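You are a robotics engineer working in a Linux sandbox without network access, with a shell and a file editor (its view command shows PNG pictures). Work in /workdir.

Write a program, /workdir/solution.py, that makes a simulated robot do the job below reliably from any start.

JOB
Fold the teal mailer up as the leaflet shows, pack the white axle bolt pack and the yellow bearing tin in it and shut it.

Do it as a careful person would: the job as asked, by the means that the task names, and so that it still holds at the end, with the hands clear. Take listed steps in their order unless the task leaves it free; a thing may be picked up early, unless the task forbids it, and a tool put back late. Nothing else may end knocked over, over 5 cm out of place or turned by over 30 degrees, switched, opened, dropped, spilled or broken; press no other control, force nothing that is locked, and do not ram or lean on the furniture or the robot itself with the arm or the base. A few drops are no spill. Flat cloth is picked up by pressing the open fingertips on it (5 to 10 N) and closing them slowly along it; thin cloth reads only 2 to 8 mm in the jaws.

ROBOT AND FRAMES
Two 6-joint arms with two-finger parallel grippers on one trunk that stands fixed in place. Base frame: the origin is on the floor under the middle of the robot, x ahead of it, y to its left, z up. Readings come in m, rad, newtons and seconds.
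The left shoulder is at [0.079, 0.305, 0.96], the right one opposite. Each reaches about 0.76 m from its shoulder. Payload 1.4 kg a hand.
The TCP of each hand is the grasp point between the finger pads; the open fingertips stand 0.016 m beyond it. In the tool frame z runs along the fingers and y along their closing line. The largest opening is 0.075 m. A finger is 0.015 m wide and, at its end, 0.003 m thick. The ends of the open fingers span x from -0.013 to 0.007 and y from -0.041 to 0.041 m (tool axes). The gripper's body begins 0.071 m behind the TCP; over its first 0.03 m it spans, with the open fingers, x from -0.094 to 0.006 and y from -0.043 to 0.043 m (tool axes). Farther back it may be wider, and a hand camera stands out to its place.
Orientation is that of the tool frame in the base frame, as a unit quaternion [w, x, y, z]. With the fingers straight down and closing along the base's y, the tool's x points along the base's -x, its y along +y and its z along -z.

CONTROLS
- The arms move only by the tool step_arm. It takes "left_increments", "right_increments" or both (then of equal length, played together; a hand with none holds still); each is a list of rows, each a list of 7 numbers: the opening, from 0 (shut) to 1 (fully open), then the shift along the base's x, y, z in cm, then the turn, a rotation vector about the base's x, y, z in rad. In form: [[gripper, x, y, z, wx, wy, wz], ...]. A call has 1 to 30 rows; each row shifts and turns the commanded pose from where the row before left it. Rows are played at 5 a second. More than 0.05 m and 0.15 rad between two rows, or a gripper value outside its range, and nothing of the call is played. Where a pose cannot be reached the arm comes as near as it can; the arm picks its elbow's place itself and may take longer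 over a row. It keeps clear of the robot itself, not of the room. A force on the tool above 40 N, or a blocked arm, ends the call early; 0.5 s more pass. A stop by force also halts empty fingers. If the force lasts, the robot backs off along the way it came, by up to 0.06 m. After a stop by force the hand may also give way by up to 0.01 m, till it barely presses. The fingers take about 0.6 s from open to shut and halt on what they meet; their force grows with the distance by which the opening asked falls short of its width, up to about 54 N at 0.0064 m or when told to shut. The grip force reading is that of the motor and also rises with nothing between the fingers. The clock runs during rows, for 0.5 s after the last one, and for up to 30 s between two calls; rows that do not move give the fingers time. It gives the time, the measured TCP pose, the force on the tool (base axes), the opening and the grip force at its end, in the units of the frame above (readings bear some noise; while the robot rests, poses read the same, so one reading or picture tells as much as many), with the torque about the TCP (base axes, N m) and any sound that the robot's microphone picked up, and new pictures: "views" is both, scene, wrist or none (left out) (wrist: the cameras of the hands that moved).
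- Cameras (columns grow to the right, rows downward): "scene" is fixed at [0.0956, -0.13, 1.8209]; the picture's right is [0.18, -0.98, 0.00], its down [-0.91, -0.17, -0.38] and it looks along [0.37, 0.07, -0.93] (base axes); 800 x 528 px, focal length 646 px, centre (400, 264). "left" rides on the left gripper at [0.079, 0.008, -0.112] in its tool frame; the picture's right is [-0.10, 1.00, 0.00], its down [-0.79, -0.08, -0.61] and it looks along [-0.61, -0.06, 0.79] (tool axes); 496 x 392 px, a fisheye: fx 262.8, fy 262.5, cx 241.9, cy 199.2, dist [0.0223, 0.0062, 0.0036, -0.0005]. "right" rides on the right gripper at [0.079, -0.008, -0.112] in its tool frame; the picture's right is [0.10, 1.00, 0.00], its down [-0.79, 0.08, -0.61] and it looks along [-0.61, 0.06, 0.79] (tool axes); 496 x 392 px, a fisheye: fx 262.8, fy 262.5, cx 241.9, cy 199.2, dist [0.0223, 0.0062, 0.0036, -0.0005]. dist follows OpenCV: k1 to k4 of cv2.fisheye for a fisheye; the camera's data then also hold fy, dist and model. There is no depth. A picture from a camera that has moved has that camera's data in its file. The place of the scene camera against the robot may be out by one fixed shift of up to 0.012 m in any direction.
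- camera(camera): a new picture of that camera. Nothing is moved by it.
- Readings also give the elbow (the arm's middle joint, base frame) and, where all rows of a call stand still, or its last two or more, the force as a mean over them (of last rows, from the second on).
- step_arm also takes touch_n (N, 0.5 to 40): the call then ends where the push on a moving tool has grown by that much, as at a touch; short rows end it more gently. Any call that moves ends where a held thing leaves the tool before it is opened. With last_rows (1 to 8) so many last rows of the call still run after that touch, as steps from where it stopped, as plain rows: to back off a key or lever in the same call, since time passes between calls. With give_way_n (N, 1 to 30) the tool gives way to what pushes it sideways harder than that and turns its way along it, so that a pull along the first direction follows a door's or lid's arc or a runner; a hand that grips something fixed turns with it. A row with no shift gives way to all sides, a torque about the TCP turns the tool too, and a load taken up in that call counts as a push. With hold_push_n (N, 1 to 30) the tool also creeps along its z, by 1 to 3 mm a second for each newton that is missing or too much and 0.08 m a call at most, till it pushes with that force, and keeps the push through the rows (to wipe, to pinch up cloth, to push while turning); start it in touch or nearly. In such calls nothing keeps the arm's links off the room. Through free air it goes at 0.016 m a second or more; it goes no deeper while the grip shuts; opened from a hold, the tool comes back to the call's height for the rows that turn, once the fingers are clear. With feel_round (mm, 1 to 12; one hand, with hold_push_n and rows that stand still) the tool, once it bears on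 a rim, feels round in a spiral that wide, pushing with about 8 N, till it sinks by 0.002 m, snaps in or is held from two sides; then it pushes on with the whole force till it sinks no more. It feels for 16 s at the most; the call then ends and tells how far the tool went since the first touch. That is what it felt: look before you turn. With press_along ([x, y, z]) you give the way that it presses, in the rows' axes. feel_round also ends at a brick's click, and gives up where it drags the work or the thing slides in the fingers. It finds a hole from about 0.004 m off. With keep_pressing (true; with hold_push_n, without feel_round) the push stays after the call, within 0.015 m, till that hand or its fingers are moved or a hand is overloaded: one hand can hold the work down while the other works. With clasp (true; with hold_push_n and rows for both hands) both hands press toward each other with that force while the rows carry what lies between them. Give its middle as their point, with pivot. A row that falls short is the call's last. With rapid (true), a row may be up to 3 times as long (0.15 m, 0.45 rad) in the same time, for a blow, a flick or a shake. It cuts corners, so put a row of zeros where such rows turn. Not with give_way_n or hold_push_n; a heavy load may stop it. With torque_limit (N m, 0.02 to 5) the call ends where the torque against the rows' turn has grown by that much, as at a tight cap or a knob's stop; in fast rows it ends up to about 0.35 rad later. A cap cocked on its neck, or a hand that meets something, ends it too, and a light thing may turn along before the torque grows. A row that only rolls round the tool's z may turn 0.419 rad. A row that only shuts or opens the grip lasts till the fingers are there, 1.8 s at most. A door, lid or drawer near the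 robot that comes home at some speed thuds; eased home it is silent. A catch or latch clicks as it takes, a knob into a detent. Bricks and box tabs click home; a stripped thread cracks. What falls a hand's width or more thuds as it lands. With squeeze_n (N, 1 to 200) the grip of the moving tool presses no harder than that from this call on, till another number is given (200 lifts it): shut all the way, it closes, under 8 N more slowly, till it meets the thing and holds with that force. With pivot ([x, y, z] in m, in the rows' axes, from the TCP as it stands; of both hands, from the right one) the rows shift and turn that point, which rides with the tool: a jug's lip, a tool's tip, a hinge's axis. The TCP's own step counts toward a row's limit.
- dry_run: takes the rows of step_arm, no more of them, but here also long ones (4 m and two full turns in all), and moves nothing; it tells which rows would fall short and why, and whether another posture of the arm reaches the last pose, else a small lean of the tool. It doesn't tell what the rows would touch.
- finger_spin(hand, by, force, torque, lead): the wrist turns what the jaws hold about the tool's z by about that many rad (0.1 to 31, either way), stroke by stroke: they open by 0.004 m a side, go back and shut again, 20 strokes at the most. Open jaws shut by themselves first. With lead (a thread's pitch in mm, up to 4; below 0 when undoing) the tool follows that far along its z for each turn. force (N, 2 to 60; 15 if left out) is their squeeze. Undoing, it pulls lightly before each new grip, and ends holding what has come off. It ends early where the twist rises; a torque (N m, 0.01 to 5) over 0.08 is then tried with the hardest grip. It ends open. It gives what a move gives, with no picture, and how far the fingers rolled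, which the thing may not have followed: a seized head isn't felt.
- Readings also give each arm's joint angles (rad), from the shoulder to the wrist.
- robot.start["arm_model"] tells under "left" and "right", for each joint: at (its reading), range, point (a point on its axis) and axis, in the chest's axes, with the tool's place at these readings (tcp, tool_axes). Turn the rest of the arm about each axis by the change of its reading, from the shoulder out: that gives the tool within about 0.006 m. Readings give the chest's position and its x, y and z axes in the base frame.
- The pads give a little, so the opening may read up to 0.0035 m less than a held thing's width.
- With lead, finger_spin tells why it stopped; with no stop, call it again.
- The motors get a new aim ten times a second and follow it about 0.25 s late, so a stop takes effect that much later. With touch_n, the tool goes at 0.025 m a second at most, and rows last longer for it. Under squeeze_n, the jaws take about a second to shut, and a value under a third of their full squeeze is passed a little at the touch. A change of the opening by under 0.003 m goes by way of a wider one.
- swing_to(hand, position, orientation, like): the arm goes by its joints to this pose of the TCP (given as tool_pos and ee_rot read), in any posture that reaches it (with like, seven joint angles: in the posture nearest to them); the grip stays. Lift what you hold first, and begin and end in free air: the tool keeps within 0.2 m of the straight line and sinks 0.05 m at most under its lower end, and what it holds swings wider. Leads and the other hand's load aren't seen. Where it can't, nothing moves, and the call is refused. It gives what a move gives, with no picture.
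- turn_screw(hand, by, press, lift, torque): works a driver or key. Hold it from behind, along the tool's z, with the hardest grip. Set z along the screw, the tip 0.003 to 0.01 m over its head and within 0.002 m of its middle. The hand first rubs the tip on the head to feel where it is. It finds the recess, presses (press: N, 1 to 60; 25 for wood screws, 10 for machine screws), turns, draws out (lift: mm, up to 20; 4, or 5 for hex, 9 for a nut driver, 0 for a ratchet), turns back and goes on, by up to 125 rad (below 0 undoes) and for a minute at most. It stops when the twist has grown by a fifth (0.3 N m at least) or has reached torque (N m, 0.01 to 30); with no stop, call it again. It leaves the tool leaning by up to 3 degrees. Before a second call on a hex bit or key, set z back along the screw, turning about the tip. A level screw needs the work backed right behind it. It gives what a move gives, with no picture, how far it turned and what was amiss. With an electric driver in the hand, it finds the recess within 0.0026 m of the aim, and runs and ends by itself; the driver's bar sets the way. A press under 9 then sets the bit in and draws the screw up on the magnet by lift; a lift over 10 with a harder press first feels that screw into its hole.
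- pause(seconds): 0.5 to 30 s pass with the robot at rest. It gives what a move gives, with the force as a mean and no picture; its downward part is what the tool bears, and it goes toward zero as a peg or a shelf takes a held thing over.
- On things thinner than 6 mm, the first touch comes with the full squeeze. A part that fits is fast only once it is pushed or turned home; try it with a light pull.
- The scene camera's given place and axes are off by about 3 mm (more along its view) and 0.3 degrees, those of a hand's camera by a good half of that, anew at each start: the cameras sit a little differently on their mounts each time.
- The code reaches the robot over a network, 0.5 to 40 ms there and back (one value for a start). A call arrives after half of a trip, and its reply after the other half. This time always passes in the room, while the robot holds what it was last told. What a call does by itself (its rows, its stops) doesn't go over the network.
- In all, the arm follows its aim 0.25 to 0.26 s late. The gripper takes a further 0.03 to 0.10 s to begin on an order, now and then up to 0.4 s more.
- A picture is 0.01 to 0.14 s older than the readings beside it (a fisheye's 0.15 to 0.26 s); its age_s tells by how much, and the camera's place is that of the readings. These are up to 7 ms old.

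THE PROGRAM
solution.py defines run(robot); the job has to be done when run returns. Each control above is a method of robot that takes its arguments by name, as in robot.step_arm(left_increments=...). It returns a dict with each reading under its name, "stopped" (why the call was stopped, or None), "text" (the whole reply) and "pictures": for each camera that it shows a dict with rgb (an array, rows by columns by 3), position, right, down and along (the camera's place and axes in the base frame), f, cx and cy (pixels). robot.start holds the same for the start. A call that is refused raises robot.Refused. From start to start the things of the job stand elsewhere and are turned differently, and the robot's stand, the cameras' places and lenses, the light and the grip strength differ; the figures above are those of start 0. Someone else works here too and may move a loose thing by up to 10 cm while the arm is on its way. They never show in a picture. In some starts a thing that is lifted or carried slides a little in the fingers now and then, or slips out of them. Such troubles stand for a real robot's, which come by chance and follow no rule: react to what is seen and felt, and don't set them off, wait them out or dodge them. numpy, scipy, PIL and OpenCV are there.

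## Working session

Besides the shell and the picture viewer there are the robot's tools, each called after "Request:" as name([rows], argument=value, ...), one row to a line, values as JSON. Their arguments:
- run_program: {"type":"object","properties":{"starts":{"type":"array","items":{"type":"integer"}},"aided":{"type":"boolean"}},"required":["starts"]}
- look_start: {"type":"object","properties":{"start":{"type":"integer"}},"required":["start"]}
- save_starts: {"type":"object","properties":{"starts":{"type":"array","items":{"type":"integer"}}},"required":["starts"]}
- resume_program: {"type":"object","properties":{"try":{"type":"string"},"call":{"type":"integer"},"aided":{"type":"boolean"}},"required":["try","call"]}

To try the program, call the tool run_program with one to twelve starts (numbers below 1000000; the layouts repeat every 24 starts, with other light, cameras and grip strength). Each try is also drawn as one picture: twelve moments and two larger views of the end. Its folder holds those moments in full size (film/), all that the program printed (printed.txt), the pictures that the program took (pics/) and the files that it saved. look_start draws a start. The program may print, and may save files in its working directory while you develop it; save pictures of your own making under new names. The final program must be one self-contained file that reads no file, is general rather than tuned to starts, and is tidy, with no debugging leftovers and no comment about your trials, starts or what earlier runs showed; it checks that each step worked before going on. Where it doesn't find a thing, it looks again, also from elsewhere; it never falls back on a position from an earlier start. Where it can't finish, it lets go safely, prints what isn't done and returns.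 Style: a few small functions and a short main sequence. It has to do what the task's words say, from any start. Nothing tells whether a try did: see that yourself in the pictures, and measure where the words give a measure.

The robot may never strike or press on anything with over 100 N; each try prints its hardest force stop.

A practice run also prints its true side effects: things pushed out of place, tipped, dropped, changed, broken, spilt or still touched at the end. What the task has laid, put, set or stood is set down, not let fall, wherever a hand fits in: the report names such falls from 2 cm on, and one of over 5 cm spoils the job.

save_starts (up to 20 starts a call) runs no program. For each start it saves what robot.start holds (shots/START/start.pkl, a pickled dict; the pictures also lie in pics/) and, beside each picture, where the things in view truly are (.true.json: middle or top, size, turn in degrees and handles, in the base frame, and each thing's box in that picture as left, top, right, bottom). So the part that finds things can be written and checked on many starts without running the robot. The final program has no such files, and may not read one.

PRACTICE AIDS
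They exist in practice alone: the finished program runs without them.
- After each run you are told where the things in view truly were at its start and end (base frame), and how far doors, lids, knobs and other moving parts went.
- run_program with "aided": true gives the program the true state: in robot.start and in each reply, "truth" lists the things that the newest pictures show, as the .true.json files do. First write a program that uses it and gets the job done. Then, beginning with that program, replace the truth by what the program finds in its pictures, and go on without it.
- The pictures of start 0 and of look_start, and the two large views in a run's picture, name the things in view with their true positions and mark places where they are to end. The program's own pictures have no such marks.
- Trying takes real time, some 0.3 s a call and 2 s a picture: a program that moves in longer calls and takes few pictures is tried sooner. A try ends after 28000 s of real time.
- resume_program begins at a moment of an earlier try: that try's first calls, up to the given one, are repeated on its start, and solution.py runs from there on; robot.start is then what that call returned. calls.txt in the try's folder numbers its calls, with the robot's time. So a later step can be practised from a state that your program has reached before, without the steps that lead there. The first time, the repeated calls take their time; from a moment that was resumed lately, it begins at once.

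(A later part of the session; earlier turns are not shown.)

```bash
cd /workdir; sed -n 1,520p solution.py
```

```text
import re
from typing import NamedTuple

import cv2
import numpy as np
from scipy.linalg import block_diag
from scipy.spatial import KDTree
from scipy.spatial.transform import Rotation

# Lengths are in mm and angles in degrees; only the Arms class speaks the robot's units.
# The box frame sits on the table under the middle of the mailer's floor:
# u runs to the right side wall, v to the lid, w up.
U, V, W = np.eye(3)
HANDS = ("left", "right")
SIDE = {"left": -1, "right": 1}
TABLE = 740.0
CARD = 3.0
JAW = 75.0
TIP = 16.0


# ---------------------------------------------------------------- geometry

def unit(v):
    v = np.asarray(v, float)
    return v / np.linalg.norm(v)


def sin(a):
    return np.sin(np.radians(a))


def cos(a):
    return np.cos(np.radians(a))


def wrap(a, period=360):
    return (a + period / 2) % period - period / 2


def pose(R=np.eye(3), p=(0, 0, 0)):
    T = np.eye(4)
    T[:3, :3], T[:3, 3] = R, p
    return T


def turn(axis, angle, about=(0, 0, 0)):
    """The rotation by angle round the line through about."""
    x, y, z = unit(axis)
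    K = np.array([[0, -z, y], [z, 0, -x], [-y, x, 0]])
    R = np.eye(3) + sin(angle) * K + (1 - cos(angle)) * K @ K
    return pose(R, about - R @ about)


def shift(*p):
    return pose(p=np.ravel(p))


def inverse(T):
    return pose(T[:3, :3].T, -T[:3, :3].T @ T[:3, 3])


def apply(T, points):
    return np.asarray(points, float) @ T[:3, :3].T + T[:3, 3]


def on_table(x, y, yaw):
    return shift(x, y, TABLE) @ turn(W, yaw)


def yaw_of(T):
    return np.degrees(np.arctan2(T[1, 0], T[0, 0]))


def rotvec(R):
    return Rotation.from_matrix(R[:3, :3]).as_rotvec()


def nudged(T, twist):
    """T shifted by twist[:3] and turned in place by the rotation vector twist[3:]."""
    return pose(Rotation.from_rotvec(twist[3:], degrees=True).as_matrix() @ T[:3, :3], T[:3, 3] + twist[:3])


def difference(A, B):
    """The twist that takes B to A."""
    return np.r_[A[:3, 3] - B[:3, 3], np.degrees(rotvec(A @ inverse(B)))]


# ---------------------------------------------------------------- the mailer

def mirrored(half):
    return half + [(-u, v) for u, v in half[::-1]]


def build_panels():
    """name: (parent, a point of the crease, the way outward, outline), all as the blank lies flat."""
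    panels = {
        "floor": (None, (0, 0), (0, 1), mirrored([(98, -61.5), (98, 61.5)])),
        "front": ("floor", (0, -61.5), (0, -1),
                  mirrored([(0.1, -110), (7.5, -113), (11, -120.5), (95, -120.5), (95, -61.5)])),
        "back": ("floor", (0, 61.5), (0, 1), mirrored([(95, 61.5), (95, 120.5)])),
        "lid": ("back", (0, 120.5), (0, 1), mirrored([(88.5, 120.5), (88.5, 240)])),
        "tuck": ("lid", (0, 240), (0, 1),
                 mirrored([(82.5, 240), (82.5, 273), (80, 282.5), (72.5, 290), (63, 292.5)])),
    }
    ear = [(95, 64.5), (152, 64.5), (152, 102), (129, 116), (95, 118.5)]
    wing = [(87, 122.5), (99, 127), (112, 138), (126, 154), (137.5, 175), (137.5, 217), (87, 234)]
    for side, s in SIDE.items():
        for name, parent, u0, outline in (
                ("front ear", "front", 95, [(u, -v) for u, v in ear]),
                ("back ear", "back", 95, ear),
                ("wing", "lid", 87, wing),
                ("outer", "floor", 98, [(98, -61.5), (157.3, -61.5), (157.3, 61.5), (98, 61.5)]),
                ("top", side + " outer", 157.3, [(157.3, -58.5), (164, -58.5), (164, 58.5), (157.3, 58.5)]),
                ("inner", side + " top", 164, [(164, -58), (221.5, -55), (221.5, 55), (164, 58)])):
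            panels[f"{side} {name}"] = (parent, (s * u0, 0), (s, 0), [(s * u, v) for u, v in outline])
    return panels


PANELS = build_panels()


def panel_poses(folds):
    """For each panel the map from the flat blank (w = 0 in the middle of the card) to the box frame."""
    poses = {"floor": shift(0, 0, CARD / 2)}
    for name, (parent, crease, out, _) in PANELS.items():
        if parent:
            poses[name] = poses[parent] @ turn((out[1], -out[0], 0), folds.get(name, 0), np.array([*crease, 0.]))
    return poses


# ---------------------------------------------------------------- the arms

JOINT_STIFFNESS = (80, 80, 70, 13, 12, 12)
LEAST_CHANGE = 3.1  # a smaller change of the opening would go by way of a wider one


def joints(hand, T):
    """The joint angles (rad) for a tool pose and the places of elbow and wrist, or None."""
    s, x, z = -SIDE[hand], T[:3, 0], T[:3, 2]
    upper, fore = 264.0, 252.2
    wrist, base = T[:3, 3] - 166 * z - 44.5 * x, np.array([60, 300 * s, 960.])
    swing = np.arctan2(wrist[1] - base[1], wrist[0] - base[0])
    out = np.array([np.cos(swing), np.sin(swing), 0])
    across = np.array([-out[1], out[0], 0])
    link = unit(z - across * (z @ across))
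    knuckle, shoulder = wrist - 74 * link, base + 20 * out
    reach, rise = (knuckle - shoulder) @ out, (knuckle - shoulder)[2]
    span = np.hypot(reach, rise)
    if span >= upper + fore:
        return None
    up = np.arctan2(rise, reach) + np.arccos(np.clip((upper ** 2 + span ** 2 - fore ** 2) / (2 * upper * span), -1, 1))
    elbow = shoulder + upper * (np.cos(up) * out + np.sin(up) * W)
    down = np.arctan2((knuckle - elbow)[2], (knuckle - elbow) @ out)
    x0 = np.cross(across, link)
    q = [-s * swing, np.pi / 2 - up, up - down + .2405,
         wrap(down - np.arctan2(link[2], link @ out), 2 * np.pi) - .2405,
         np.pi / 2 + s * np.arcsin(np.clip(z @ across, -1, 1)),
         -s * np.arctan2(x @ np.cross(z, x0), x @ x0)]
    return np.array(q), (elbow, knuckle, wrist)


def joint_axes(hand, T):
    """Each joint's axis as (direction, point), from the shoulder to the wrist."""
    found = joints(hand, T)
    if found is None:
        return [(W, T[:3, 3])] * 6
    elbow, knuckle, wrist = found[1]
    base = np.array([60, -300 * SIDE[hand], 960.])
    across = unit(np.cross(W, wrist - base))
    return [(W, base), (across, base), (across, elbow), (across, knuckle),
            (unit(np.cross(across, wrist - knuckle)), wrist), (T[:3, 2], wrist)]


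def straining(hand, T, force, point):
    """What to command so that the soft arm stands at T and exerts force (N) at point."""
    twist = np.zeros(6)
    for (axis, origin), stiffness in zip(joint_axes(hand, T), JOINT_STIFFNESS):
        angle = np.cross(point - origin, force) @ axis / 1000 / stiffness
        twist += angle * np.r_[np.cross(axis, T[:3, 3] - origin), np.degrees(axis)]
    return nudged(T, twist)


def attitude(toward, lean, camera):
    """Fingers down, the hand leaning by lean to the azimuth toward, its camera to the azimuth camera."""
    upright = pose(np.array([[cos(camera), sin(camera), 0], [sin(camera), -cos(camera), 0], [0, 0, -1]]))
    return turn((-sin(toward), cos(toward), 0), lean) @ upright


def tip_at(point, A, offset=0.0):
    """The tool pose with attitude A whose fingertip, offset along the closing line, is at point."""
    return shift(point) @ A @ shift(0, -offset, -TIP)


class Stop(NamedTuple):
    """A waypoint: the tool's pose, the opening, and the force (N) to exert at a point of the tool."""
    pose: np.ndarray
    opening: float = 0
    force: tuple = (0, 0, 0)
    point: tuple = (0, 0, TIP)

    @property
    def tip(self):
        return apply(self.pose, (0, 0, TIP))

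    def moved(self, T):
        return self._replace(pose=T @ self.pose, force=T[:3, :3] @ self.force)

    def plus(self, *force):
        return self._replace(force=np.add(self.force, force))

    def eased(self):
        return self._replace(force=(0, 0, 0))

    def raised(self, height):
        return self._replace(pose=shift(0, 0, height) @ self.pose, force=(0, 0, 0))

    def mirrored(self):
        flip_u, flip_y = np.diag([-1, 1, 1, 1]), np.diag([1, -1, 1, 1])
        return Stop(flip_u @ self.pose @ flip_y, self.opening, flip_u[:3, :3] @ self.force, flip_y[:3, :3] @ self.point)


def at(point, A, opening=0, finger=0, force=(0, 0, 0)):
    """The waypoint with a fingertip at point: finger is 1 or -1 along the closing line, or 0 for the middle."""
    offset = finger * opening / 2
    return Stop(tip_at(point, A, offset), opening, force, (0, offset, TIP))


def between(A, B, t):
    R = Rotation.from_rotvec(t * rotvec(B @ inverse(A))).as_matrix() @ A[:3, :3]
    return pose(R, A[:3, 3] + t * (B[:3, 3] - A[:3, 3]))


class Arms:
    """Moves the hands along lists of (pose, opening) and keeps track of what was commanded."""

    def __init__(self, robot):
        self.robot, self.reply, self.resting, self.clicks = robot, robot.start, True, 0
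        self.aim = {h: self.tool(h) for h in HANDS}
        self.opening = {h: min(JAW, self.width(h)) for h in HANDS}
        self.unsure = set()

    def tool(self, hand):
        w, x, y, z = self.reply[hand + "_ee_rot"]
        return pose(Rotation.from_quat([x, y, z, w]).as_matrix(), 1000 * np.array(self.reply[hand + "_tool_pos"]))

    def width(self, hand):
        return 1000 * self.reply[hand + "_width"]

    def rows(self, ways, step):
        """Cuts the ways into short steps; the hands pass their waypoints together."""
        rows = {h: [(self.aim[h], self.opening[h])] for h in ways}
        for i in range(max(map(len, ways.values()))):
            goals = {h: way[i] if i < len(way) else rows[h][-1] for h, way in ways.items()}
            legs = [difference(T, rows[h][-1][0]) for h, (T, _) in goals.items()]
            n = int((np.linalg.norm(np.reshape(legs, (-1, 2, 3)), axis=2) / (step, min(8, .38 * step))).max()) + 1
            for h, (T, opening) in goals.items():
                start, before = rows[h][-1]
                opening = before if abs(opening - before) < LEAST_CHANGE else opening
                rows[h] += [(between(start, T, (k + 1) / n), opening) for k in range(n)]
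        return {h: r[1:] for h, r in rows.items()}

    def increments(self, hand, rows):
        before = [self.aim[hand]] + [T for T, _ in rows]
        steps = [(difference(T, A), opening) for (T, opening), A in zip(rows, before)]
        return [[float(opening / JAW), *map(float, d[:3] / 10), *map(float, np.radians(d[3:]))] for d, opening in steps]

    def play(self, rows, **options):
        """Plays up to 30 of the rows, takes those that were played off the lists and gives the reply's text."""
        increments = {h + "_increments": self.increments(h, r[:30]) for h, r in rows.items()}
        self.reply, self.resting = self.robot.step_arm(**increments, **options), False
        text = self.reply["text"]
        self.clicks += text.count("click")
        cut = re.search(r"(?:stopped in|out of reach[^\n]*?) row (\d+)", text)
        played = int(cut.group(1)) if cut else 30
        for h, r in rows.items():
            before, last = ([self.aim[h]] + [T for T, _ in r[:played]])[-2:]
            if f"{h} hand out of reach" in text:
                last = between(before, last, .5)
                self.unsure.add(h)
            self.aim[h], self.opening[h] = last, r[:played][-1][1]
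            del r[:played]
        return text

    def move(self, ways, step=35, **options):
        """Plays the ways, step mm a row; tells whether they were played to the end."""
        rows, retries = self.rows(ways, step), 3
        while any(rows.values()):
            text = self.play(rows, **options)
            if self.reply["stopped"]:
                remaining = {h: rows.get(h) or [(self.aim[h], self.opening[h])] for h in HANDS}
                self.aim, retries = {h: self.tool(h) for h in HANDS}, retries - 1
                if retries < 0 or not re.search("left the tool|was blocked", text):
                    return False
                rows = self.rows(remaining, step)
            elif "out of reach" in text:
                return False
        return True

    def regain(self, hand):
        """For a hand in free air: tells whether its aim is off or in doubt, and then aims from where it is."""
        astray = hand in self.unsure or np.linalg.norm(difference(self.aim[hand], self.tool(hand))) > 16
        if astray:
            self.aim[hand] = self.tool(hand)
            self.unsure.discard(hand)
        return astray

    def wait(self, seconds):
        self.reply, self.resting = self.robot.pause(seconds=seconds), True

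    def settle(self):
        if not self.resting:
            self.wait(.6)


# ---------------------------------------------------------------- pictures

class View:
    """One picture with its camera."""

    def __init__(self, picture):
        self.camera = pose(np.c_[picture["right"], picture["down"], picture["along"]],
                           1000 * np.array(picture["position"]))
        self.focal = np.array([picture["f"], picture.get("fy", picture["f"])])
        self.centre = np.array([picture["cx"], picture["cy"]]) - .5
        self.lens = picture.get("dist")
        self.rgb = cv2.GaussianBlur(picture["rgb"].astype(np.float32), (0, 0), .7)
        r, g, b = np.moveaxis(self.rgb, 2, 0)
        self.teal = (g - r) / (g + r + 12)
        self.light = np.log(g + b + 12)
        self.hidden = np.zeros(g.shape, np.uint8)

    def bend(self, angle):
        k, t = self.lens, angle ** 2
        return angle * (1 + t * (k[0] + t * (k[1] + t * (k[2] + t * k[3]))))

    def pixels(self, points):
        q = apply(inverse(self.camera), points)
        if self.lens is None:
            return self.centre + self.focal * q[..., :2] / np.maximum(q[..., 2:], 1)
        radius = np.linalg.norm(q[..., :2], axis=-1, keepdims=True) + 1e-9
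        return self.centre + self.focal * q[..., :2] / radius * self.bend(np.arctan2(radius, q[..., 2:]))

    def rays(self, pixels):
        q = (np.asarray(pixels, float) - self.centre) / self.focal
        ahead = np.ones_like(q[..., :1])
        if self.lens is not None:
            angle = radius = np.linalg.norm(q, axis=-1, keepdims=True) + 1e-9
            for _ in range(5):
                angle = angle * radius / self.bend(angle)
            q, ahead = q / radius * np.sin(angle), np.cos(angle)
        return np.concatenate([q, ahead], -1) @ self.camera[:3, :3].T

    def sample(self, image, pixels, outside=0):
        at = np.asarray(pixels, np.float32).reshape(len(pixels), -1, 2)
        how = cv2.INTER_NEAREST if image.dtype == np.uint8 else cv2.INTER_LINEAR
        found = cv2.remap(image, at, None, how, borderMode=cv2.BORDER_CONSTANT, borderValue=outside)
        return found.reshape(np.shape(pixels)[:-1] + image.shape[2:])

    def hide(self, points):
        """Marks what lies behind the convex hull of the points as unknown."""
        points = points[apply(inverse(self.camera), points)[:, 2] > 5]
        if len(points) > 2:
            cv2.fillConvexPoly(self.hidden, cv2.convexHull(np.int32(self.pixels(points).clip(-3000, 3000))), 1)


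def block(x, y, z):
    return np.array([(a, b, c) for a in np.linspace(*x, 3) for b in np.linspace(*y, 3) for c in np.linspace(*z, 3)])


def hide_hand(view, hand, T, width, own):
    """Hides the hand and its arm in the view; own tells that the camera rides on this hand."""
    m = 1.5 if own else 8
    for s in (-1, 1):
        levels = [block((back - m, 6 + m), (s * (width / 2 - m), s * (width / 2 + thick + m)), (z + m, z + m))
                  for z, back, thick in ((16, -3, 1), (9, -11, 4), (-24, -38, 14), (-66, -97, 27))]
        for lower, upper in zip(levels, levels[1:]):
            view.hide(apply(T, np.vstack([lower, upper])))
    for y in range(-45, 45, 15):
        view.hide(apply(T, block((-100 - m, 6 + m), (y - m, y + 15 + m), (-100, -66 + m))))
    found = None if own else joints(hand, T)
    if found:
        elbow, knuckle, wrist = found[1]
        ball = block((-38, 38), (-38, 38), (-38, 38))
        view.hide(apply(T, block((-20, 105), (-25, 25), (-140, -95))))
        chain = [np.array([80, -300 * SIDE[hand], 960]), elbow, knuckle, wrist, apply(T, [-44, 0, -100])]
        for a, b in zip(chain, chain[1:]):
            view.hide(np.vstack([a + ball, (a + b) / 2 + ball, b + ball]))


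# ---------------------------------------------------------------- the mailer in pictures

NAMES = list(PANELS)
REACHES = (40, 30, 20, 14, 9, 6, 4, 3, 3)


def build_outline(spacing=4.0):
    """Points along all panel borders: place, way along, way out, panel; and a map of the flat blank."""
    place, along, out, owner = [], [], [], []
    flat = np.full((1000, 1000), -1, np.int8)
    for k, (_, _, _, outline) in enumerate(PANELS.values()):
        corners = np.array(outline, float)
        cv2.fillPoly(flat, [np.int32(8 * (2 * corners + (500, 300)))], k, shift=3)
        hand = np.sign(cv2.contourArea(np.float32(corners), True))
        for a, b in zip(corners, np.roll(corners, -1, 0)):
            n = int(np.linalg.norm(b - a) / spacing)
            for t in (np.arange(n) + .5) / max(n, 1):
                d = unit(b - a)
                place.append([*(a + t * (b - a)), 0])
                along.append([*d, 0])
                out.append([hand * d[1], -hand * d[0], 0])
                owner.append(k)
    return np.array(place), np.array(along), np.array(out), np.array(owner), flat


EDGE_PLACE, EDGE_ALONG, EDGE_OUT, EDGE_OWNER, FLAT = build_outline()
CARRIES = np.eye(len(NAMES), dtype=bool)
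for child, name in enumerate(NAMES[1:], 1):
    CARRIES[:, child] |= CARRIES[:, NAMES.index(PANELS[name][0])]


def panel_at(places):
    """The panel at each place of the flat blank, or -1."""
    cell = np.rint((2 * places[:, :2] + (500, 300)).clip(0, 999)).astype(int)
    return FLAT[cell[:, 1], cell[:, 0]]


def placed_panels(view, box, folds):
    """The pose of each panel's face that is turned to the camera, and which face it is (1: inner)."""
    poses = [box @ T for T in panel_poses(folds).values()]
    faces = np.array([np.sign((view.camera[:3, 3] - T[:3, 3]) @ T[:3, 2]) for T in poses])
    return np.array([T @ shift(0, 0, f * CARD / 2) for T, f in zip(poses, faces)]), faces


def cast(view, poses, pixels):
    """The panel that each pixel shows, or -1."""
    rays = view.rays(pixels)
    seen, depth = np.full(len(rays), -1), np.full(len(rays), np.inf)
    for k, T in enumerate(poses):
        eye, way = apply(inverse(T), view.camera[:3, 3]), rays @ T[:3, :3]
        t = -eye[2] / np.where(way[:, 2] == 0, 1e-9, way[:, 2])
        hit = (t > 0) & (t < depth) & (panel_at(eye + t[:, None] * way) == k)
        seen[hit], depth[hit] = k, t[hit]
    return seen


def visible_edges(view, box, folds):
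    """The border points in sight: place, pixel, pixel normal, panel, and the panel beyond (-1: none)."""
    poses, faces = placed_panels(view, box, folds)
    R = poses[EDGE_OWNER, :3, :3]
    place = np.einsum("nij,nj->ni", R, EDGE_PLACE) + poses[EDGE_OWNER, :3, 3]
    pixel = view.pixels(place)
    along, out = (view.pixels(place + np.einsum("nij,nj->ni", R, way)) - pixel for way in (EDGE_ALONG, EDGE_OUT))
    normal = along[:, ::-1] * (1, -1) / (np.linalg.norm(along, axis=1, keepdims=True) + 1e-9)
    normal *= np.sign((normal * out).sum(1, keepdims=True))
    keep = view.sample(view.hidden, pixel, 1) == 0
    place, pixel, normal, owner = place[keep], pixel[keep], normal[keep], EDGE_OWNER[keep]
    if not keep.any():
        return place, pixel, normal, owner, owner
    inner, beyond, farther = cast(view, poses, np.vstack([pixel + d * normal for d in (-1.5, 2, 6)])).reshape(3, -1)
    beyond = np.where(beyond < 0, farther, beyond)
    facing = poses[:, :3, 2] * faces[:, None]
    alike = (beyond >= 0) & (faces[owner] == faces[beyond]) & ((facing[owner] * facing[beyond]).sum(1) > cos(25))
    keep = (inner == owner) & ~alike
    return place[keep], pixel[keep], normal[keep], owner[keep], beyond[keep]


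def edge_strengths(view, pixel, normal, beyond, reach):
    """How much each step along the normals, up to reach pixels, looks like the border: 0 to 1."""
    line = pixel[:, None] + np.arange(-reach - 3, reach + 4)[:, None] * normal[:, None]
    teal, light = view.sample(view.teal, line), view.sample(view.light, line)
    covered = view.sample(view.hidden, line, 1) > 0
    inside, outside = teal[:, :-6], teal[:, 6:]
    rim = (teal[:, 2:-4] - teal[:, 4:-2]) / .12 * (outside < .09)
    step = abs(light[:, 2:-4] - light[:, 4:-2] + light[:, 1:-5] - light[:, 5:-1]) / .4 * (outside > .09)
    strength = np.where(beyond[:, None] < 0, rim, step) * (inside > .12) * ~(covered[:, :-6] | covered[:, 6:])
    return strength.clip(0, None)


def find_edges(view, pixel, normal, beyond, reach):
    """How far along its normal each border point truly lies, and the trust in it."""
    strength = edge_strengths(view, pixel, normal, beyond, reach)
    steps = np.arange(-reach, reach + 1)
    peak = (strength >= np.roll(strength, 1, 1)) & (strength >= np.roll(strength, -1, 1))
    best = (np.minimum(strength, 1) * peak * (1 - .5 * abs(steps) / reach) + .01 * strength).argmax(1)
    a, b, c = (strength[np.arange(len(best)), (best + d).clip(0, 2 * reach)] for d in (-1, 0, 1))
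    offset = steps[best] + ((c - a) / (2 * np.maximum(2 * b - a - c, 1e-6))).clip(-.5, .5)
    return offset, np.where(b > .25, np.minimum(b, 1), 0) * np.where(beyond < 0, 1, .5)


def blurred(view, box, folds, pixel):
    """Which pixels lie by a panel that is seen edge-on, so that its cut edge hides the outline."""
    poses = placed_panels(view, box, folds)[0][EDGE_OWNER]
    place = np.einsum("nij,nj->ni", poses[:, :3, :3], EDGE_PLACE) + poses[:, :3, 3]
    sight = place - view.camera[:3, 3]
    edge_on = abs((sight * poses[:, :3, 2]).sum(1)) < sin(12) * np.linalg.norm(sight, axis=1)
    return KDTree(view.pixels(place[edge_on])).query(pixel)[0] < 5 if edge_on.any() else np.zeros(len(pixel), bool)


def fit_mailer(view, believed, box, folds, spread, loose, reaches):
    """Draws the model, from the pose box, onto the picture's edges.

    spread is the covariance of its shift and turn from the believed pose, loose tells how far each crease may be off.
    Gives the box, the folds, the share of outline points that fit, and what the picture tells of the box.
    """
    folds, creases = dict(folds), [NAMES.index(n) for n in loose]
    prior = block_diag(np.linalg.inv(spread), *[d ** -2. for d in loose.values()])
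    moved = np.r_[difference(box, believed), np.zeros(len(loose))]
    for reach in reaches:
        place, pixel, normal, owner, beyond = visible_edges(view, box, folds)
        if len(place) < 12:
            return box, folds, 0.0, np.zeros((6, 6))
        offset, trust = find_edges(view, pixel, normal, beyond, reach)
        trust = trust * np.where(beyond < 0, 1, min(1, (6 / reach) ** 2))
        pull = np.stack([((view.pixels(place + e) - pixel) * normal).sum(1) for e in np.eye(3)], 1)
        columns = [pull, np.radians(np.cross(place - box[:3, 3], pull))]
        poses = panel_poses(folds)
        for k in creases:
            _, crease, out, _ = PANELS[NAMES[k]]
            T = box @ poses[NAMES[k]]
```

Request:
run_program(starts=[24,25,26,27,28,29,30,31,32,33,34,35])

```text
start 24: the program ran to its end; ended at 723 s after 342 calls; force stops 0; side effects: none; picture: runs/058_start24/film.png
truly, at the start (base frame, m): teal mailer middle [0.464, -0.208, 0.741], turned -88.0 degrees; white axle bolt pack middle [0.382, -0.481, 0.751], turned 13.0 degrees; teal mailer inside top [0.468, -0.208, 0.743], turned -88.0 degrees; yellow bearing tin middle [0.441, 0.241, 0.75], turned -148.0 degrees; teal mailer right front ear middle [0.38, -0.334, 0.741], turned to -0.0 degrees (shut 90.0, open 0.0); teal mailer right inner wall middle [0.472, -0.401, 0.741], turned to 0.0 degrees (shut 90.0, open 0.0); teal mailer right wall top middle [0.471, -0.369, 0.741], turned to 0.0 degrees (shut 90.0, open 0.0); teal mailer right outer wall middle [0.47, -0.336, 0.741], turned to 0.0 degrees (shut 90.0, open 0.0); paste pot middle [0.626, -0.535, 0.761], turned -100.0 degrees
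truly, at the end (base frame, m): teal mailer middle [0.384, 0.034, 0.741], turned -117.0 degrees; white axle bolt pack middle [0.372, 0.003, 0.754], turned -28.0 degrees; yellow bearing tin middle [0.407, 0.062, 0.753], turned -177.0 degrees; teal mailer right wall top middle [0.34, -0.051, 0.801], turned to 86.6 degrees (shut 90.0, open 0.0); teal mailer left wall top middle [0.428, 0.118, 0.8], turned to 90.8 degrees (shut 90.0, open 0.0); teal mailer right front ear middle [0.307, -0.034, 0.772], turned to 89.5 degrees (shut 90.0, open 0.0); teal mailer right outer wall middle [0.338, -0.054, 0.771], turned to 89.5 degrees (shut 90.0, open 0.0); teal mailer left front ear middle [0.395, 0.135, 0.772], turned to 89.5 degrees (shut 90.0, open 0.0); teal mailer right inner wall middle [0.342, -0.047, 0.772], turned to 92.7 degrees (shut 90.0, open 0.0); teal mailer right lid wing middle [0.344, -0.042, 0.776], turned to 94.2 degrees (shut 90.0, open 0.0); teal mailer left outer wall middle [0.429, 0.121, 0.771], turned to 89.5 degrees (shut 90.0, open 0.0); teal mailer left lid wing middle [0.424, 0.111, 0.776], turned to 91.2 degrees (shut 90.0, open 0.0); teal mailer left inner wall middle [0.426, 0.115, 0.771], turned to 88.5 degrees (shut 90.0, open 0.0); teal mailer lid middle [0.384, 0.034, 0.798], turned to 90.9 degrees (shut 90.0, open 0.0); teal mailer tuck flap middle [0.332, 0.061, 0.77], turned to 88.5 degrees (shut 90.0, open 0.0); teal mailer front wall middle [0.327, 0.063, 0.771], turned to 84.6 degrees (shut 90.0, open 0.0)
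truly, parts that move: teal mailer right front ear turns from 90 (shut) to 0 (open) degrees: -0 at the start, -14.7 to 162.8 on the way, 89.5 at the end; teal mailer right inner wall turns from 90 (shut) to 0 (open) degrees: 0 at the start, 0 to 111.1 on the way, 92.7 at the end; teal mailer right wall top turns from 90 (shut) to 0 (open) degrees: 0 at the start, -0.3 to 92.7 on the way, 86.6 at the end; teal mailer right outer wall turns from 90 (shut) to 0 (open) degrees: 0 at the start, -0.1 to 90.6 on the way, 89.5 at the end; teal mailer front wall turns from 90 (shut) to 0 (open) degrees: 0 at the start, 0 to 141.8 on the way, 84.6 at the end; teal mailer right back ear turns from 90 (shut) to 0 (open) degrees: 0 at the start, -30.5 to 156.1 on the way, 89.5 at the end; teal mailer left inner wall turns from 90 (shut) to 0 (open) degrees: 0 at the start, 0 to 107.4 on the way, 88.5 at the end; teal mailer back wall turns from 90 (shut) to 0 (open) degrees: -0 at the start, -0 to 148.7 on the way, 91.3 at the end
The mailer is folded, packed and shut.

start 25: the program ran to its end; ended at 753 s after 358 calls; force stops 0; side effects: none; picture: runs/058_start25/film.png
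truly, at the start (base frame, m): teal mailer middle [0.412, -0.049, 0.741], turned -120.0 degrees; white axle bolt pack middle [0.381, -0.437, 0.751], turned -165.0 degrees; teal mailer inside top [0.415, -0.051, 0.743], turned -120.0 degrees; yellow bearing tin middle [0.49, 0.273, 0.75], turned -167.0 degrees; teal mailer right outer wall middle [0.349, -0.16, 0.741], turned to 0.0 degrees (shut 90.0, open 0.0); teal mailer right wall top middle [0.333, -0.189, 0.741], turned to 0.0 degrees (shut 90.0, open 0.0); teal mailer right inner wall middle [0.317, -0.217, 0.741], turned to 0.0 degrees (shut 90.0, open 0.0); teal mailer right back ear middle [0.43, -0.2, 0.741], turned to 0.0 degrees (shut 90.0, open 0.0); teal mailer right front ear middle [0.274, -0.111, 0.741], turned to -0.0 degrees (shut 90.0, open 0.0); teal mailer back wall middle [0.491, -0.094, 0.741], turned to -0.0 degrees (shut 90.0, open 0.0); teal mailer front wall middle [0.333, -0.004, 0.741], turned to 0.0 degrees (shut 90.0, open 0.0); teal mailer right lid wing middle [0.516, -0.233, 0.741], turned to 0.0 degrees (shut 90.0, open 0.0); teal mailer lid middle [0.569, -0.138, 0.741], turned to -0.0 degrees (shut 90.0, open 0.0); teal mailer left outer wall middle [0.475, 0.062, 0.741], turned to 0.0 degrees (shut 90.0, open 0.0); teal mailer left back ear middle [0.55, 0.013, 0.741], turned to 0.0 degrees (shut 90.0, open 0.0); teal mailer left front ear middle [0.394, 0.102, 0.741], turned to -0.0 degrees (shut 90.0, open 0.0)
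truly, at the end (base frame, m): teal mailer middle [0.376, 0.041, 0.741], turned -119.0 degrees; white axle bolt pack middle [0.364, 0.006, 0.754], turned 150.0 degrees; yellow bearing tin middle [0.399, 0.069, 0.753], turned 158.0 degrees; teal mailer left wall top middle [0.423, 0.124, 0.801], turned to 85.6 degrees (shut 90.0, open 0.0); teal mailer right wall top middle [0.33, -0.042, 0.8], turned to 91.1 degrees (shut 90.0, open 0.0); teal mailer left front ear middle [0.391, 0.142, 0.772], turned to 89.5 degrees (shut 90.0, open 0.0); teal mailer right front ear middle [0.298, -0.024, 0.772], turned to 89.5 degrees (shut 90.0, open 0.0); teal mailer left outer wall middle [0.425, 0.127, 0.771], turned to 89.5 degrees (shut 90.0, open 0.0); teal mailer right outer wall middle [0.328, -0.045, 0.771], turned to 89.5 degrees (shut 90.0, open 0.0); teal mailer left lid wing middle [0.418, 0.116, 0.776], turned to 91.5 degrees (shut 90.0, open 0.0); teal mailer left inner wall middle [0.421, 0.121, 0.772], turned to 93.7 degrees (shut 90.0, open 0.0); teal mailer right lid wing middle [0.334, -0.034, 0.776], turned to 92.5 degrees (shut 90.0, open 0.0); teal mailer right inner wall middle [0.332, -0.039, 0.771], turned to 88.2 degrees (shut 90.0, open 0.0); teal mailer lid middle [0.377, 0.041, 0.798], turned to 90.9 degrees (shut 90.0, open 0.0); teal mailer tuck flap middle [0.325, 0.07, 0.77], turned to 88.5 degrees (shut 90.0, open 0.0); teal mailer front wall middle [0.32, 0.072, 0.771], turned to 84.6 degrees (shut 90.0, open 0.0)
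truly, parts that move: teal mailer right outer wall turns from 90 (shut) to 0 (open) degrees: 0 at the start, -0.1 to 90.5 on the way, 89.5 at the end; teal mailer right wall top turns from 90 (shut) to 0 (open) degrees: 0 at the start, 0 to 96.9 on the way, 91.1 at the end; teal mailer right inner wall turns from 90 (shut) to 0 (open) degrees: 0 at the start, 0 to 111.3 on the way, 88.2 at the end; teal mailer right back ear turns from 90 (shut) to 0 (open) degrees: 0 at the start, -28.6 to 154.1 on the way, 89.5 at the end; teal mailer right front ear turns from 90 (shut) to 0 (open) degrees: -0 at the start, -20.3 to 157.3 on the way, 89.5 at the end; teal mailer back wall turns from 90 (shut) to 0 (open) degrees: -0 at the start, -0 to 148.2 on the way, 91.3 at the end; teal mailer front wall turns from 90 (shut) to 0 (open) degrees: 0 at the start, 0 to 143.6 on the way, 84.6 at the end; teal mailer right lid wing turns from 90 (shut) to 0 (open) degrees: 0 at the start, -0.6 to 155.3 on the way, 92.5 at the end
The mailer is folded, packed and shut.

start 26: the program ran to its end; ended at 720 s after 351 calls; force stops 0; side effects: none; picture: runs/058_start26/film.png
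truly, at the start (base frame, m): teal mailer middle [0.376, 0.098, 0.741], turned -113.0 degrees; white axle bolt pack middle [0.557, -0.159, 0.751], turned 22.0 degrees; teal mailer inside top [0.38, 0.096, 0.743], turned -113.0 degrees; yellow bearing tin middle [0.471, 0.331, 0.75], turned -158.0 degrees; paste pot middle [0.576, -0.435, 0.761], turned -100.0 degrees; teal mailer left front ear middle [0.341, 0.245, 0.741], turned to -0.0 degrees (shut 90.0, open 0.0); teal mailer right inner wall middle [0.301, -0.08, 0.741], turned to 0.0 degrees (shut 90.0, open 0.0); teal mailer left inner wall middle [0.451, 0.276, 0.741], turned to 0.0 degrees (shut 90.0, open 0.0); teal mailer left wall top middle [0.439, 0.246, 0.741], turned to 0.0 degrees (shut 90.0, open 0.0); lube dropper middle [0.676, -0.44, 0.779], turned 90.0 degrees; teal mailer right wall top middle [0.314, -0.051, 0.741], turned to 0.0 degrees (shut 90.0, open 0.0); teal mailer left outer wall middle [0.426, 0.216, 0.741], turned to 0.0 degrees (shut 90.0, open 0.0)
truly, at the end (base frame, m): teal mailer middle [0.388, 0.037, 0.741], turned -118.0 degrees; white axle bolt pack middle [0.373, 0.002, 0.754], turned -30.0 degrees; yellow bearing tin middle [0.413, 0.065, 0.753], turned 159.0 degrees; teal mailer right wall top middle [0.343, -0.047, 0.8], turned to 91.1 degrees (shut 90.0, open 0.0); teal mailer left wall top middle [0.433, 0.121, 0.8], turned to 90.8 degrees (shut 90.0, open 0.0); teal mailer right front ear middle [0.311, -0.03, 0.772], turned to 89.5 degrees (shut 90.0, open 0.0); teal mailer right outer wall middle [0.342, -0.05, 0.771], turned to 89.5 degrees (shut 90.0, open 0.0); teal mailer left front ear middle [0.401, 0.138, 0.772], turned to 89.5 degrees (shut 90.0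, open 0.0); teal mailer right lid wing middle [0.347, -0.039, 0.776], turned to 91.9 degrees (shut 90.0, open 0.0); teal mailer right inner wall middle [0.345, -0.044, 0.771], turned to 88.2 degrees (shut 90.0, open 0.0); teal mailer left outer wall middle [0.435, 0.123, 0.771], turned to 89.5 degrees (shut 90.0, open 0.0); teal mailer left lid wing middle [0.429, 0.112, 0.776], turned to 92.8 degrees (shut 90.0, open 0.0); teal mailer left inner wall middle [0.431, 0.117, 0.771], turned to 88.5 degrees (shut 90.0, open 0.0); teal mailer lid middle [0.389, 0.036, 0.798], turned to 91.0 degrees (shut 90.0, open 0.0); teal mailer tuck flap middle [0.336, 0.064, 0.77], turned to 88.4 degrees (shut 90.0, open 0.0); teal mailer front wall middle [0.332, 0.067, 0.771], turned to 84.7 degrees (shut 90.0, open 0.0)
truly, parts that move: teal mailer left front ear turns from 90 (shut) to 0 (open) degrees: -0 at the start, -21.2 to 164.9 on the way, 89.5 at the end; teal mailer right inner wall turns from 90 (shut) to 0 (open) degrees: 0 at the start, 0 to 108 on the way, 88.2 at the end; teal mailer left inner wall turns from 90 (shut) to 0 (open) degrees: 0 at the start, -0.1 to 111.2 on the way, 88.5 at the end; teal mailer left wall top turns from 90 (shut) to 0 (open) degrees: 0 at the start, -0.3 to 97.3 on the way, 90.8 at the end; teal mailer right wall top turns from 90 (shut) to 0 (open) degrees: 0 at the start, 0 to 98.1 on the way, 91.1 at the end; teal mailer left outer wall turns from 90 (shut) to 0 (open) degrees: 0 at the start, -0.5 to 90.5 on the way, 89.5 at the end; teal mailer front wall turns from 90 (shut) to 0 (open) degrees: 0 at the start, 0 to 143.9 on the way, 84.7 at the end; teal mailer left back ear turns from 90 (shut) to 0 (open) degrees: 0 at the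 start, -32.1 to 160.9 on the way, 89.5 at the end
The mailer is folded, packed and shut.

start 27: the program ran to its end; ended at 881 s after 423 calls; force stops 1, the hardest at 40 N; side effects: mailer flap is still touched; picture: runs/058_start27/film.png
truly, at the start (base frame, m): teal mailer middle [0.503, 0.061, 0.741], turned 168.0 degrees; white axle bolt pack middle [0.374, -0.32, 0.751], turned -26.0 degrees; teal mailer inside top [0.502, 0.057, 0.743], turned 168.0 degrees; yellow bearing tin middle [0.438, 0.344, 0.75], turned -52.0 degrees; teal mailer right inner wall middle [0.314, 0.101, 0.741], turned to 0.0 degrees (shut 90.0, open 0.0); teal mailer right wall top middle [0.345, 0.094, 0.741], turned to 0.0 degrees (shut 90.0, open 0.0); teal mailer right outer wall middle [0.377, 0.087, 0.741], turned to 0.0 degrees (shut 90.0, open 0.0); teal mailer right front ear middle [0.401, 0.174, 0.741], turned to -0.0 degrees (shut 90.0, open 0.0); teal mailer right back ear middle [0.365, -0.002, 0.741], turned to 0.0 degrees (shut 90.0, open 0.0); teal mailer right lid wing middle [0.359, -0.095, 0.741], turned to 0.0 degrees (shut 90.0, open 0.0); teal mailer front wall middle [0.521, 0.15, 0.741], turned to 0.0 degrees (shut 90.0, open 0.0); teal mailer back wall middle [0.484, -0.028, 0.741], turned to -0.0 degrees (shut 90.0, open 0.0); teal mailer lid middle [0.466, -0.116, 0.741], turned to -0.0 degrees (shut 90.0, open 0.0); teal mailer tuck flap middle [0.448, -0.2, 0.741], turned to -0.0 degrees (shut 90.0, open 0.0); teal mailer left front ear middle [0.641, 0.124, 0.741], turned to -0.0 degrees (shut 90.0, open 0.0); teal mailer left outer wall middle [0.628, 0.035, 0.741], turned to 0.0 degrees (shut 90.0, open 0.0)
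truly, at the end (base frame, m): teal mailer middle [0.308, -0.01, 0.741], turned -136.0 degrees; white axle bolt pack middle [0.292, -0.046, 0.754], turned -45.0 degrees; teal mailer inside top [0.311, -0.013, 0.743], turned -136.0 degrees; yellow bearing tin middle [0.361, 0.009, 0.753], turned -112.0 degrees; teal mailer right lid wing middle [0.271, -0.101, 0.862], turned to 82.7 degrees (shut 90.0, open 0.0); teal mailer tuck flap middle [0.336, -0.038, 0.935], turned to 55.5 degrees (shut 90.0, open 0.0); teal mailer lid middle [0.35, -0.054, 0.86], turned to -1.3 degrees (shut 90.0, open 0.0); teal mailer right wall top middle [0.24, -0.077, 0.801], turned to 84.5 degrees (shut 90.0, open 0.0); teal mailer right inner wall middle [0.243, -0.074, 0.772], turned to 94.7 degrees (shut 90.0, open 0.0); teal mailer right outer wall middle [0.238, -0.079, 0.771], turned to 89.5 degrees (shut 90.0, open 0.0); teal mailer back wall middle [0.351, -0.054, 0.771], turned to 91.2 degrees (shut 90.0, open 0.0); teal mailer left lid wing middle [0.404, 0.027, 0.862], turned to 70.8 degrees (shut 90.0, open 0.0); teal mailer front wall middle [0.265, 0.034, 0.771], turned to 87.7 degrees (shut 90.0, open 0.0); teal mailer left wall top middle [0.376, 0.056, 0.8], turned to 94.5 degrees (shut 90.0, open 0.0); teal mailer left inner wall middle [0.374, 0.053, 0.771], turned to 84.8 degrees (shut 90.0, open 0.0); teal mailer left outer wall middle [0.379, 0.058, 0.771], turned to 89.6 degrees (shut 90.0, open 0.0)
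truly, parts that move: teal mailer right inner wall turns from 90 (shut) to 0 (open) degrees: 0 at the start, -0.1 to 112.3 on the way, 94.7 at the end; teal mailer right wall top turns from 90 (shut) to 0 (open) degrees: 0 at the start, -0.1 to 87.6 on the way, 84.5 at the end; teal mailer right outer wall turns from 90 (shut) to 0 (open) degrees: 0 at the start, -0.1 to 91 on the way, 89.5 at the end; teal mailer right front ear turns from 90 (shut) to 0 (open) degrees: -0 at the start, -25.5 to 168.3 on the way, 89.5 at the end; teal mailer right back ear turns from 90 (shut) to 0 (open) degrees: 0 at the start, -36.7 to 150.6 on the way, 89.5 at the end; teal mailer right lid wing turns from 90 (shut) to 0 (open) degrees: 0 at the start, 0 to 155.1 on the way, 82.7 at the end; teal mailer front wall turns from 90 (shut) to 0 (open) degrees: 0 at the start, 0 to 145.5 on the way, 87.7 at the end; teal mailer back wall turns from 90 (shut) to 0 (open) degrees: -0 at the start, -0 to 150.2 on the way, 91.2 at the end
Stopped: the lid does not stay shut. Not done: shut the lid

start 28: the program ran to its end; ended at 725 s after 343 calls; force stops 0; side effects: none; picture: runs/058_start28/film.png
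truly, at the start (base frame, m): teal mailer middle [0.408, -0.006, 0.741], turned -87.0 degrees; white axle bolt pack middle [0.44, -0.298, 0.751], turned -17.0 degrees; teal mailer inside top [0.412, -0.006, 0.743], turned -87.0 degrees; yellow bearing tin middle [0.468, 0.393, 0.75], turned 156.0 degrees; teal mailer left front ear middle [0.312, 0.111, 0.741], turned to -0.0 degrees (shut 90.0, open 0.0); teal mailer left outer wall middle [0.402, 0.121, 0.741], turned to 0.0 degrees (shut 90.0, open 0.0); teal mailer left wall top middle [0.4, 0.154, 0.741], turned to 0.0 degrees (shut 90.0, open 0.0); teal mailer left inner wall middle [0.398, 0.187, 0.741], turned to 0.0 degrees (shut 90.0, open 0.0); teal mailer front wall middle [0.318, -0.011, 0.741], turned to 0.0 degrees (shut 90.0, open 0.0); teal mailer left back ear middle [0.492, 0.12, 0.741], turned to 0.0 degrees (shut 90.0, open 0.0); teal mailer back wall middle [0.499, -0.002, 0.741], turned to -0.0 degrees (shut 90.0, open 0.0); teal mailer right front ear middle [0.325, -0.133, 0.741], turned to -0.0 degrees (shut 90.0, open 0.0); teal mailer left lid wing middle [0.584, 0.112, 0.741], turned to 0.0 degrees (shut 90.0, open 0.0); teal mailer right outer wall middle [0.415, -0.134, 0.741], turned to 0.0 degrees (shut 90.0, open 0.0); teal mailer lid middle [0.589, 0.003, 0.741], turned to -0.0 degrees (shut 90.0, open 0.0); teal mailer right wall top middle [0.417, -0.167, 0.741], turned to 0.0 degrees (shut 90.0, open 0.0)
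truly, at the end (base frame, m): teal mailer middle [0.384, 0.045, 0.741], turned -118.0 degrees; white axle bolt pack middle [0.373, 0.011, 0.754], turned -28.0 degrees; yellow bearing tin middle [0.405, 0.076, 0.753], turned 106.0 degrees; teal mailer right wall top middle [0.34, -0.04, 0.8], turned to 91.7 degrees (shut 90.0, open 0.0); teal mailer left wall top middle [0.429, 0.129, 0.8], turned to 91.5 degrees (shut 90.0, open 0.0); teal mailer right front ear middle [0.307, -0.022, 0.772], turned to 89.5 degrees (shut 90.0, open 0.0); teal mailer right outer wall middle [0.338, -0.042, 0.771], turned to 89.5 degrees (shut 90.0, open 0.0); teal mailer right lid wing middle [0.344, -0.031, 0.776], turned to 92.4 degrees (shut 90.0, open 0.0); teal mailer right inner wall middle [0.342, -0.036, 0.771], turned to 87.6 degrees (shut 90.0, open 0.0); teal mailer left front ear middle [0.396, 0.146, 0.772], turned to 89.5 degrees (shut 90.0, open 0.0); teal mailer left outer wall middle [0.43, 0.132, 0.771], turned to 89.5 degrees (shut 90.0, open 0.0); teal mailer left lid wing middle [0.425, 0.122, 0.776], turned to 89.0 degrees (shut 90.0, open 0.0); teal mailer left inner wall middle [0.427, 0.126, 0.771], turned to 87.8 degrees (shut 90.0, open 0.0); teal mailer lid middle [0.385, 0.044, 0.798], turned to 91.1 degrees (shut 90.0, open 0.0); teal mailer tuck flap middle [0.332, 0.072, 0.77], turned to 88.3 degrees (shut 90.0, open 0.0); teal mailer front wall middle [0.327, 0.075, 0.771], turned to 84.8 degrees (shut 90.0, open 0.0)
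truly, parts that move: teal mailer left front ear turns from 90 (shut) to 0 (open) degrees: -0 at the start, -25.2 to 164.5 on the way, 89.5 at the end; teal mailer left outer wall turns from 90 (shut) to 0 (open) degrees: 0 at the start, 0 to 90.5 on the way, 89.5 at the end; teal mailer left wall top turns from 90 (shut) to 0 (open) degrees: 0 at the start, -0.3 to 98.5 on the way, 91.5 at the end; teal mailer left inner wall turns from 90 (shut) to 0 (open) degrees: 0 at the start, 0 to 111.4 on the way, 87.8 at the end; teal mailer front wall turns from 90 (shut) to 0 (open) degrees: 0 at the start, 0 to 145.3 on the way, 84.8 at the end; teal mailer left back ear turns from 90 (shut) to 0 (open) degrees: 0 at the start, -31.6 to 153.7 on the way, 89.5 at the end; teal mailer back wall turns from 90 (shut) to 0 (open) degrees: -0 at the start, -0 to 148.9 on the way, 91.1 at the end; teal mailer right front ear turns from 90 (shut) to 0 (open) degrees: -0 at the start, -25.2 to 164.6 on the way, 89.5 at the end
The mailer is folded, packed and shut.

start 29: the program ran to its end; ended at 720 s after 347 calls; force stops 0; side effects: none; picture: runs/058_start29/film.png
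truly, at the start (base frame, m): teal mailer middle [0.401, 0.064, 0.741], turned -75.0 degrees; white axle bolt pack middle [0.302, -0.374, 0.751], turned -42.0 degrees; teal mailer inside top [0.405, 0.066, 0.743], turned -75.0 degrees; yellow bearing tin middle [0.481, 0.37, 0.75], turned -168.0 degrees; teal mailer left outer wall middle [0.368, 0.188, 0.741], turned to 0.0 degrees (shut 90.0, open 0.0); teal mailer left wall top middle [0.36, 0.22, 0.741], turned to 0.0 degrees (shut 90.0, open 0.0); teal mailer left front ear middle [0.283, 0.159, 0.741], turned to -0.0 degrees (shut 90.0, open 0.0); teal mailer left inner wall middle [0.351, 0.251, 0.741], turned to 0.0 degrees (shut 90.0, open 0.0); teal mailer left back ear middle [0.456, 0.206, 0.741], turned to 0.0 degrees (shut 90.0, open 0.0); teal mailer front wall middle [0.314, 0.041, 0.741], turned to 0.0 degrees (shut 90.0, open 0.0); teal mailer back wall middle [0.489, 0.088, 0.741], turned to -0.0 degrees (shut 90.0, open 0.0); teal mailer left lid wing middle [0.549, 0.217, 0.741], turned to 0.0 degrees (shut 90.0, open 0.0); paste pot middle [0.576, -0.485, 0.761], turned -100.0 degrees; teal mailer lid middle [0.576, 0.112, 0.741], turned to -0.0 degrees (shut 90.0, open 0.0); teal mailer right outer wall middle [0.435, -0.059, 0.741], turned to 0.0 degrees (shut 90.0, open 0.0); teal mailer right front ear middle [0.347, -0.077, 0.741], turned to -0.0 degrees (shut 90.0, open 0.0)
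truly, at the end (base frame, m): teal mailer middle [0.389, 0.035, 0.741], turned -117.0 degrees; white axle bolt pack middle [0.362, 0.004, 0.754], turned -30.0 degrees; yellow bearing tin middle [0.408, 0.069, 0.753], turned 146.0 degrees; teal mailer right wall top middle [0.346, -0.05, 0.801], turned to 84.2 degrees (shut 90.0, open 0.0); teal mailer left wall top middle [0.432, 0.12, 0.8], turned to 92.1 degrees (shut 90.0, open 0.0); teal mailer right front ear middle [0.313, -0.033, 0.772], turned to 89.5 degrees (shut 90.0, open 0.0); teal mailer right outer wall middle [0.345, -0.053, 0.771], turned to 89.6 degrees (shut 90.0, open 0.0); teal mailer right inner wall middle [0.348, -0.046, 0.772], turned to 95.0 degrees (shut 90.0, open 0.0); teal mailer right lid wing middle [0.35, -0.041, 0.776], turned to 93.1 degrees (shut 90.0, open 0.0); teal mailer left front ear middle [0.399, 0.137, 0.772], turned to 89.5 degrees (shut 90.0, open 0.0); teal mailer left outer wall middle [0.434, 0.123, 0.771], turned to 89.5 degrees (shut 90.0, open 0.0); teal mailer left lid wing middle [0.428, 0.113, 0.776], turned to 90.7 degrees (shut 90.0, open 0.0); teal mailer left inner wall middle [0.43, 0.117, 0.771], turned to 87.2 degrees (shut 90.0, open 0.0); teal mailer lid middle [0.389, 0.035, 0.798], turned to 90.9 degrees (shut 90.0, open 0.0); teal mailer tuck flap middle [0.336, 0.062, 0.77], turned to 88.5 degrees (shut 90.0, open 0.0); teal mailer front wall middle [0.332, 0.064, 0.771], turned to 84.8 degrees (shut 90.0, open 0.0)
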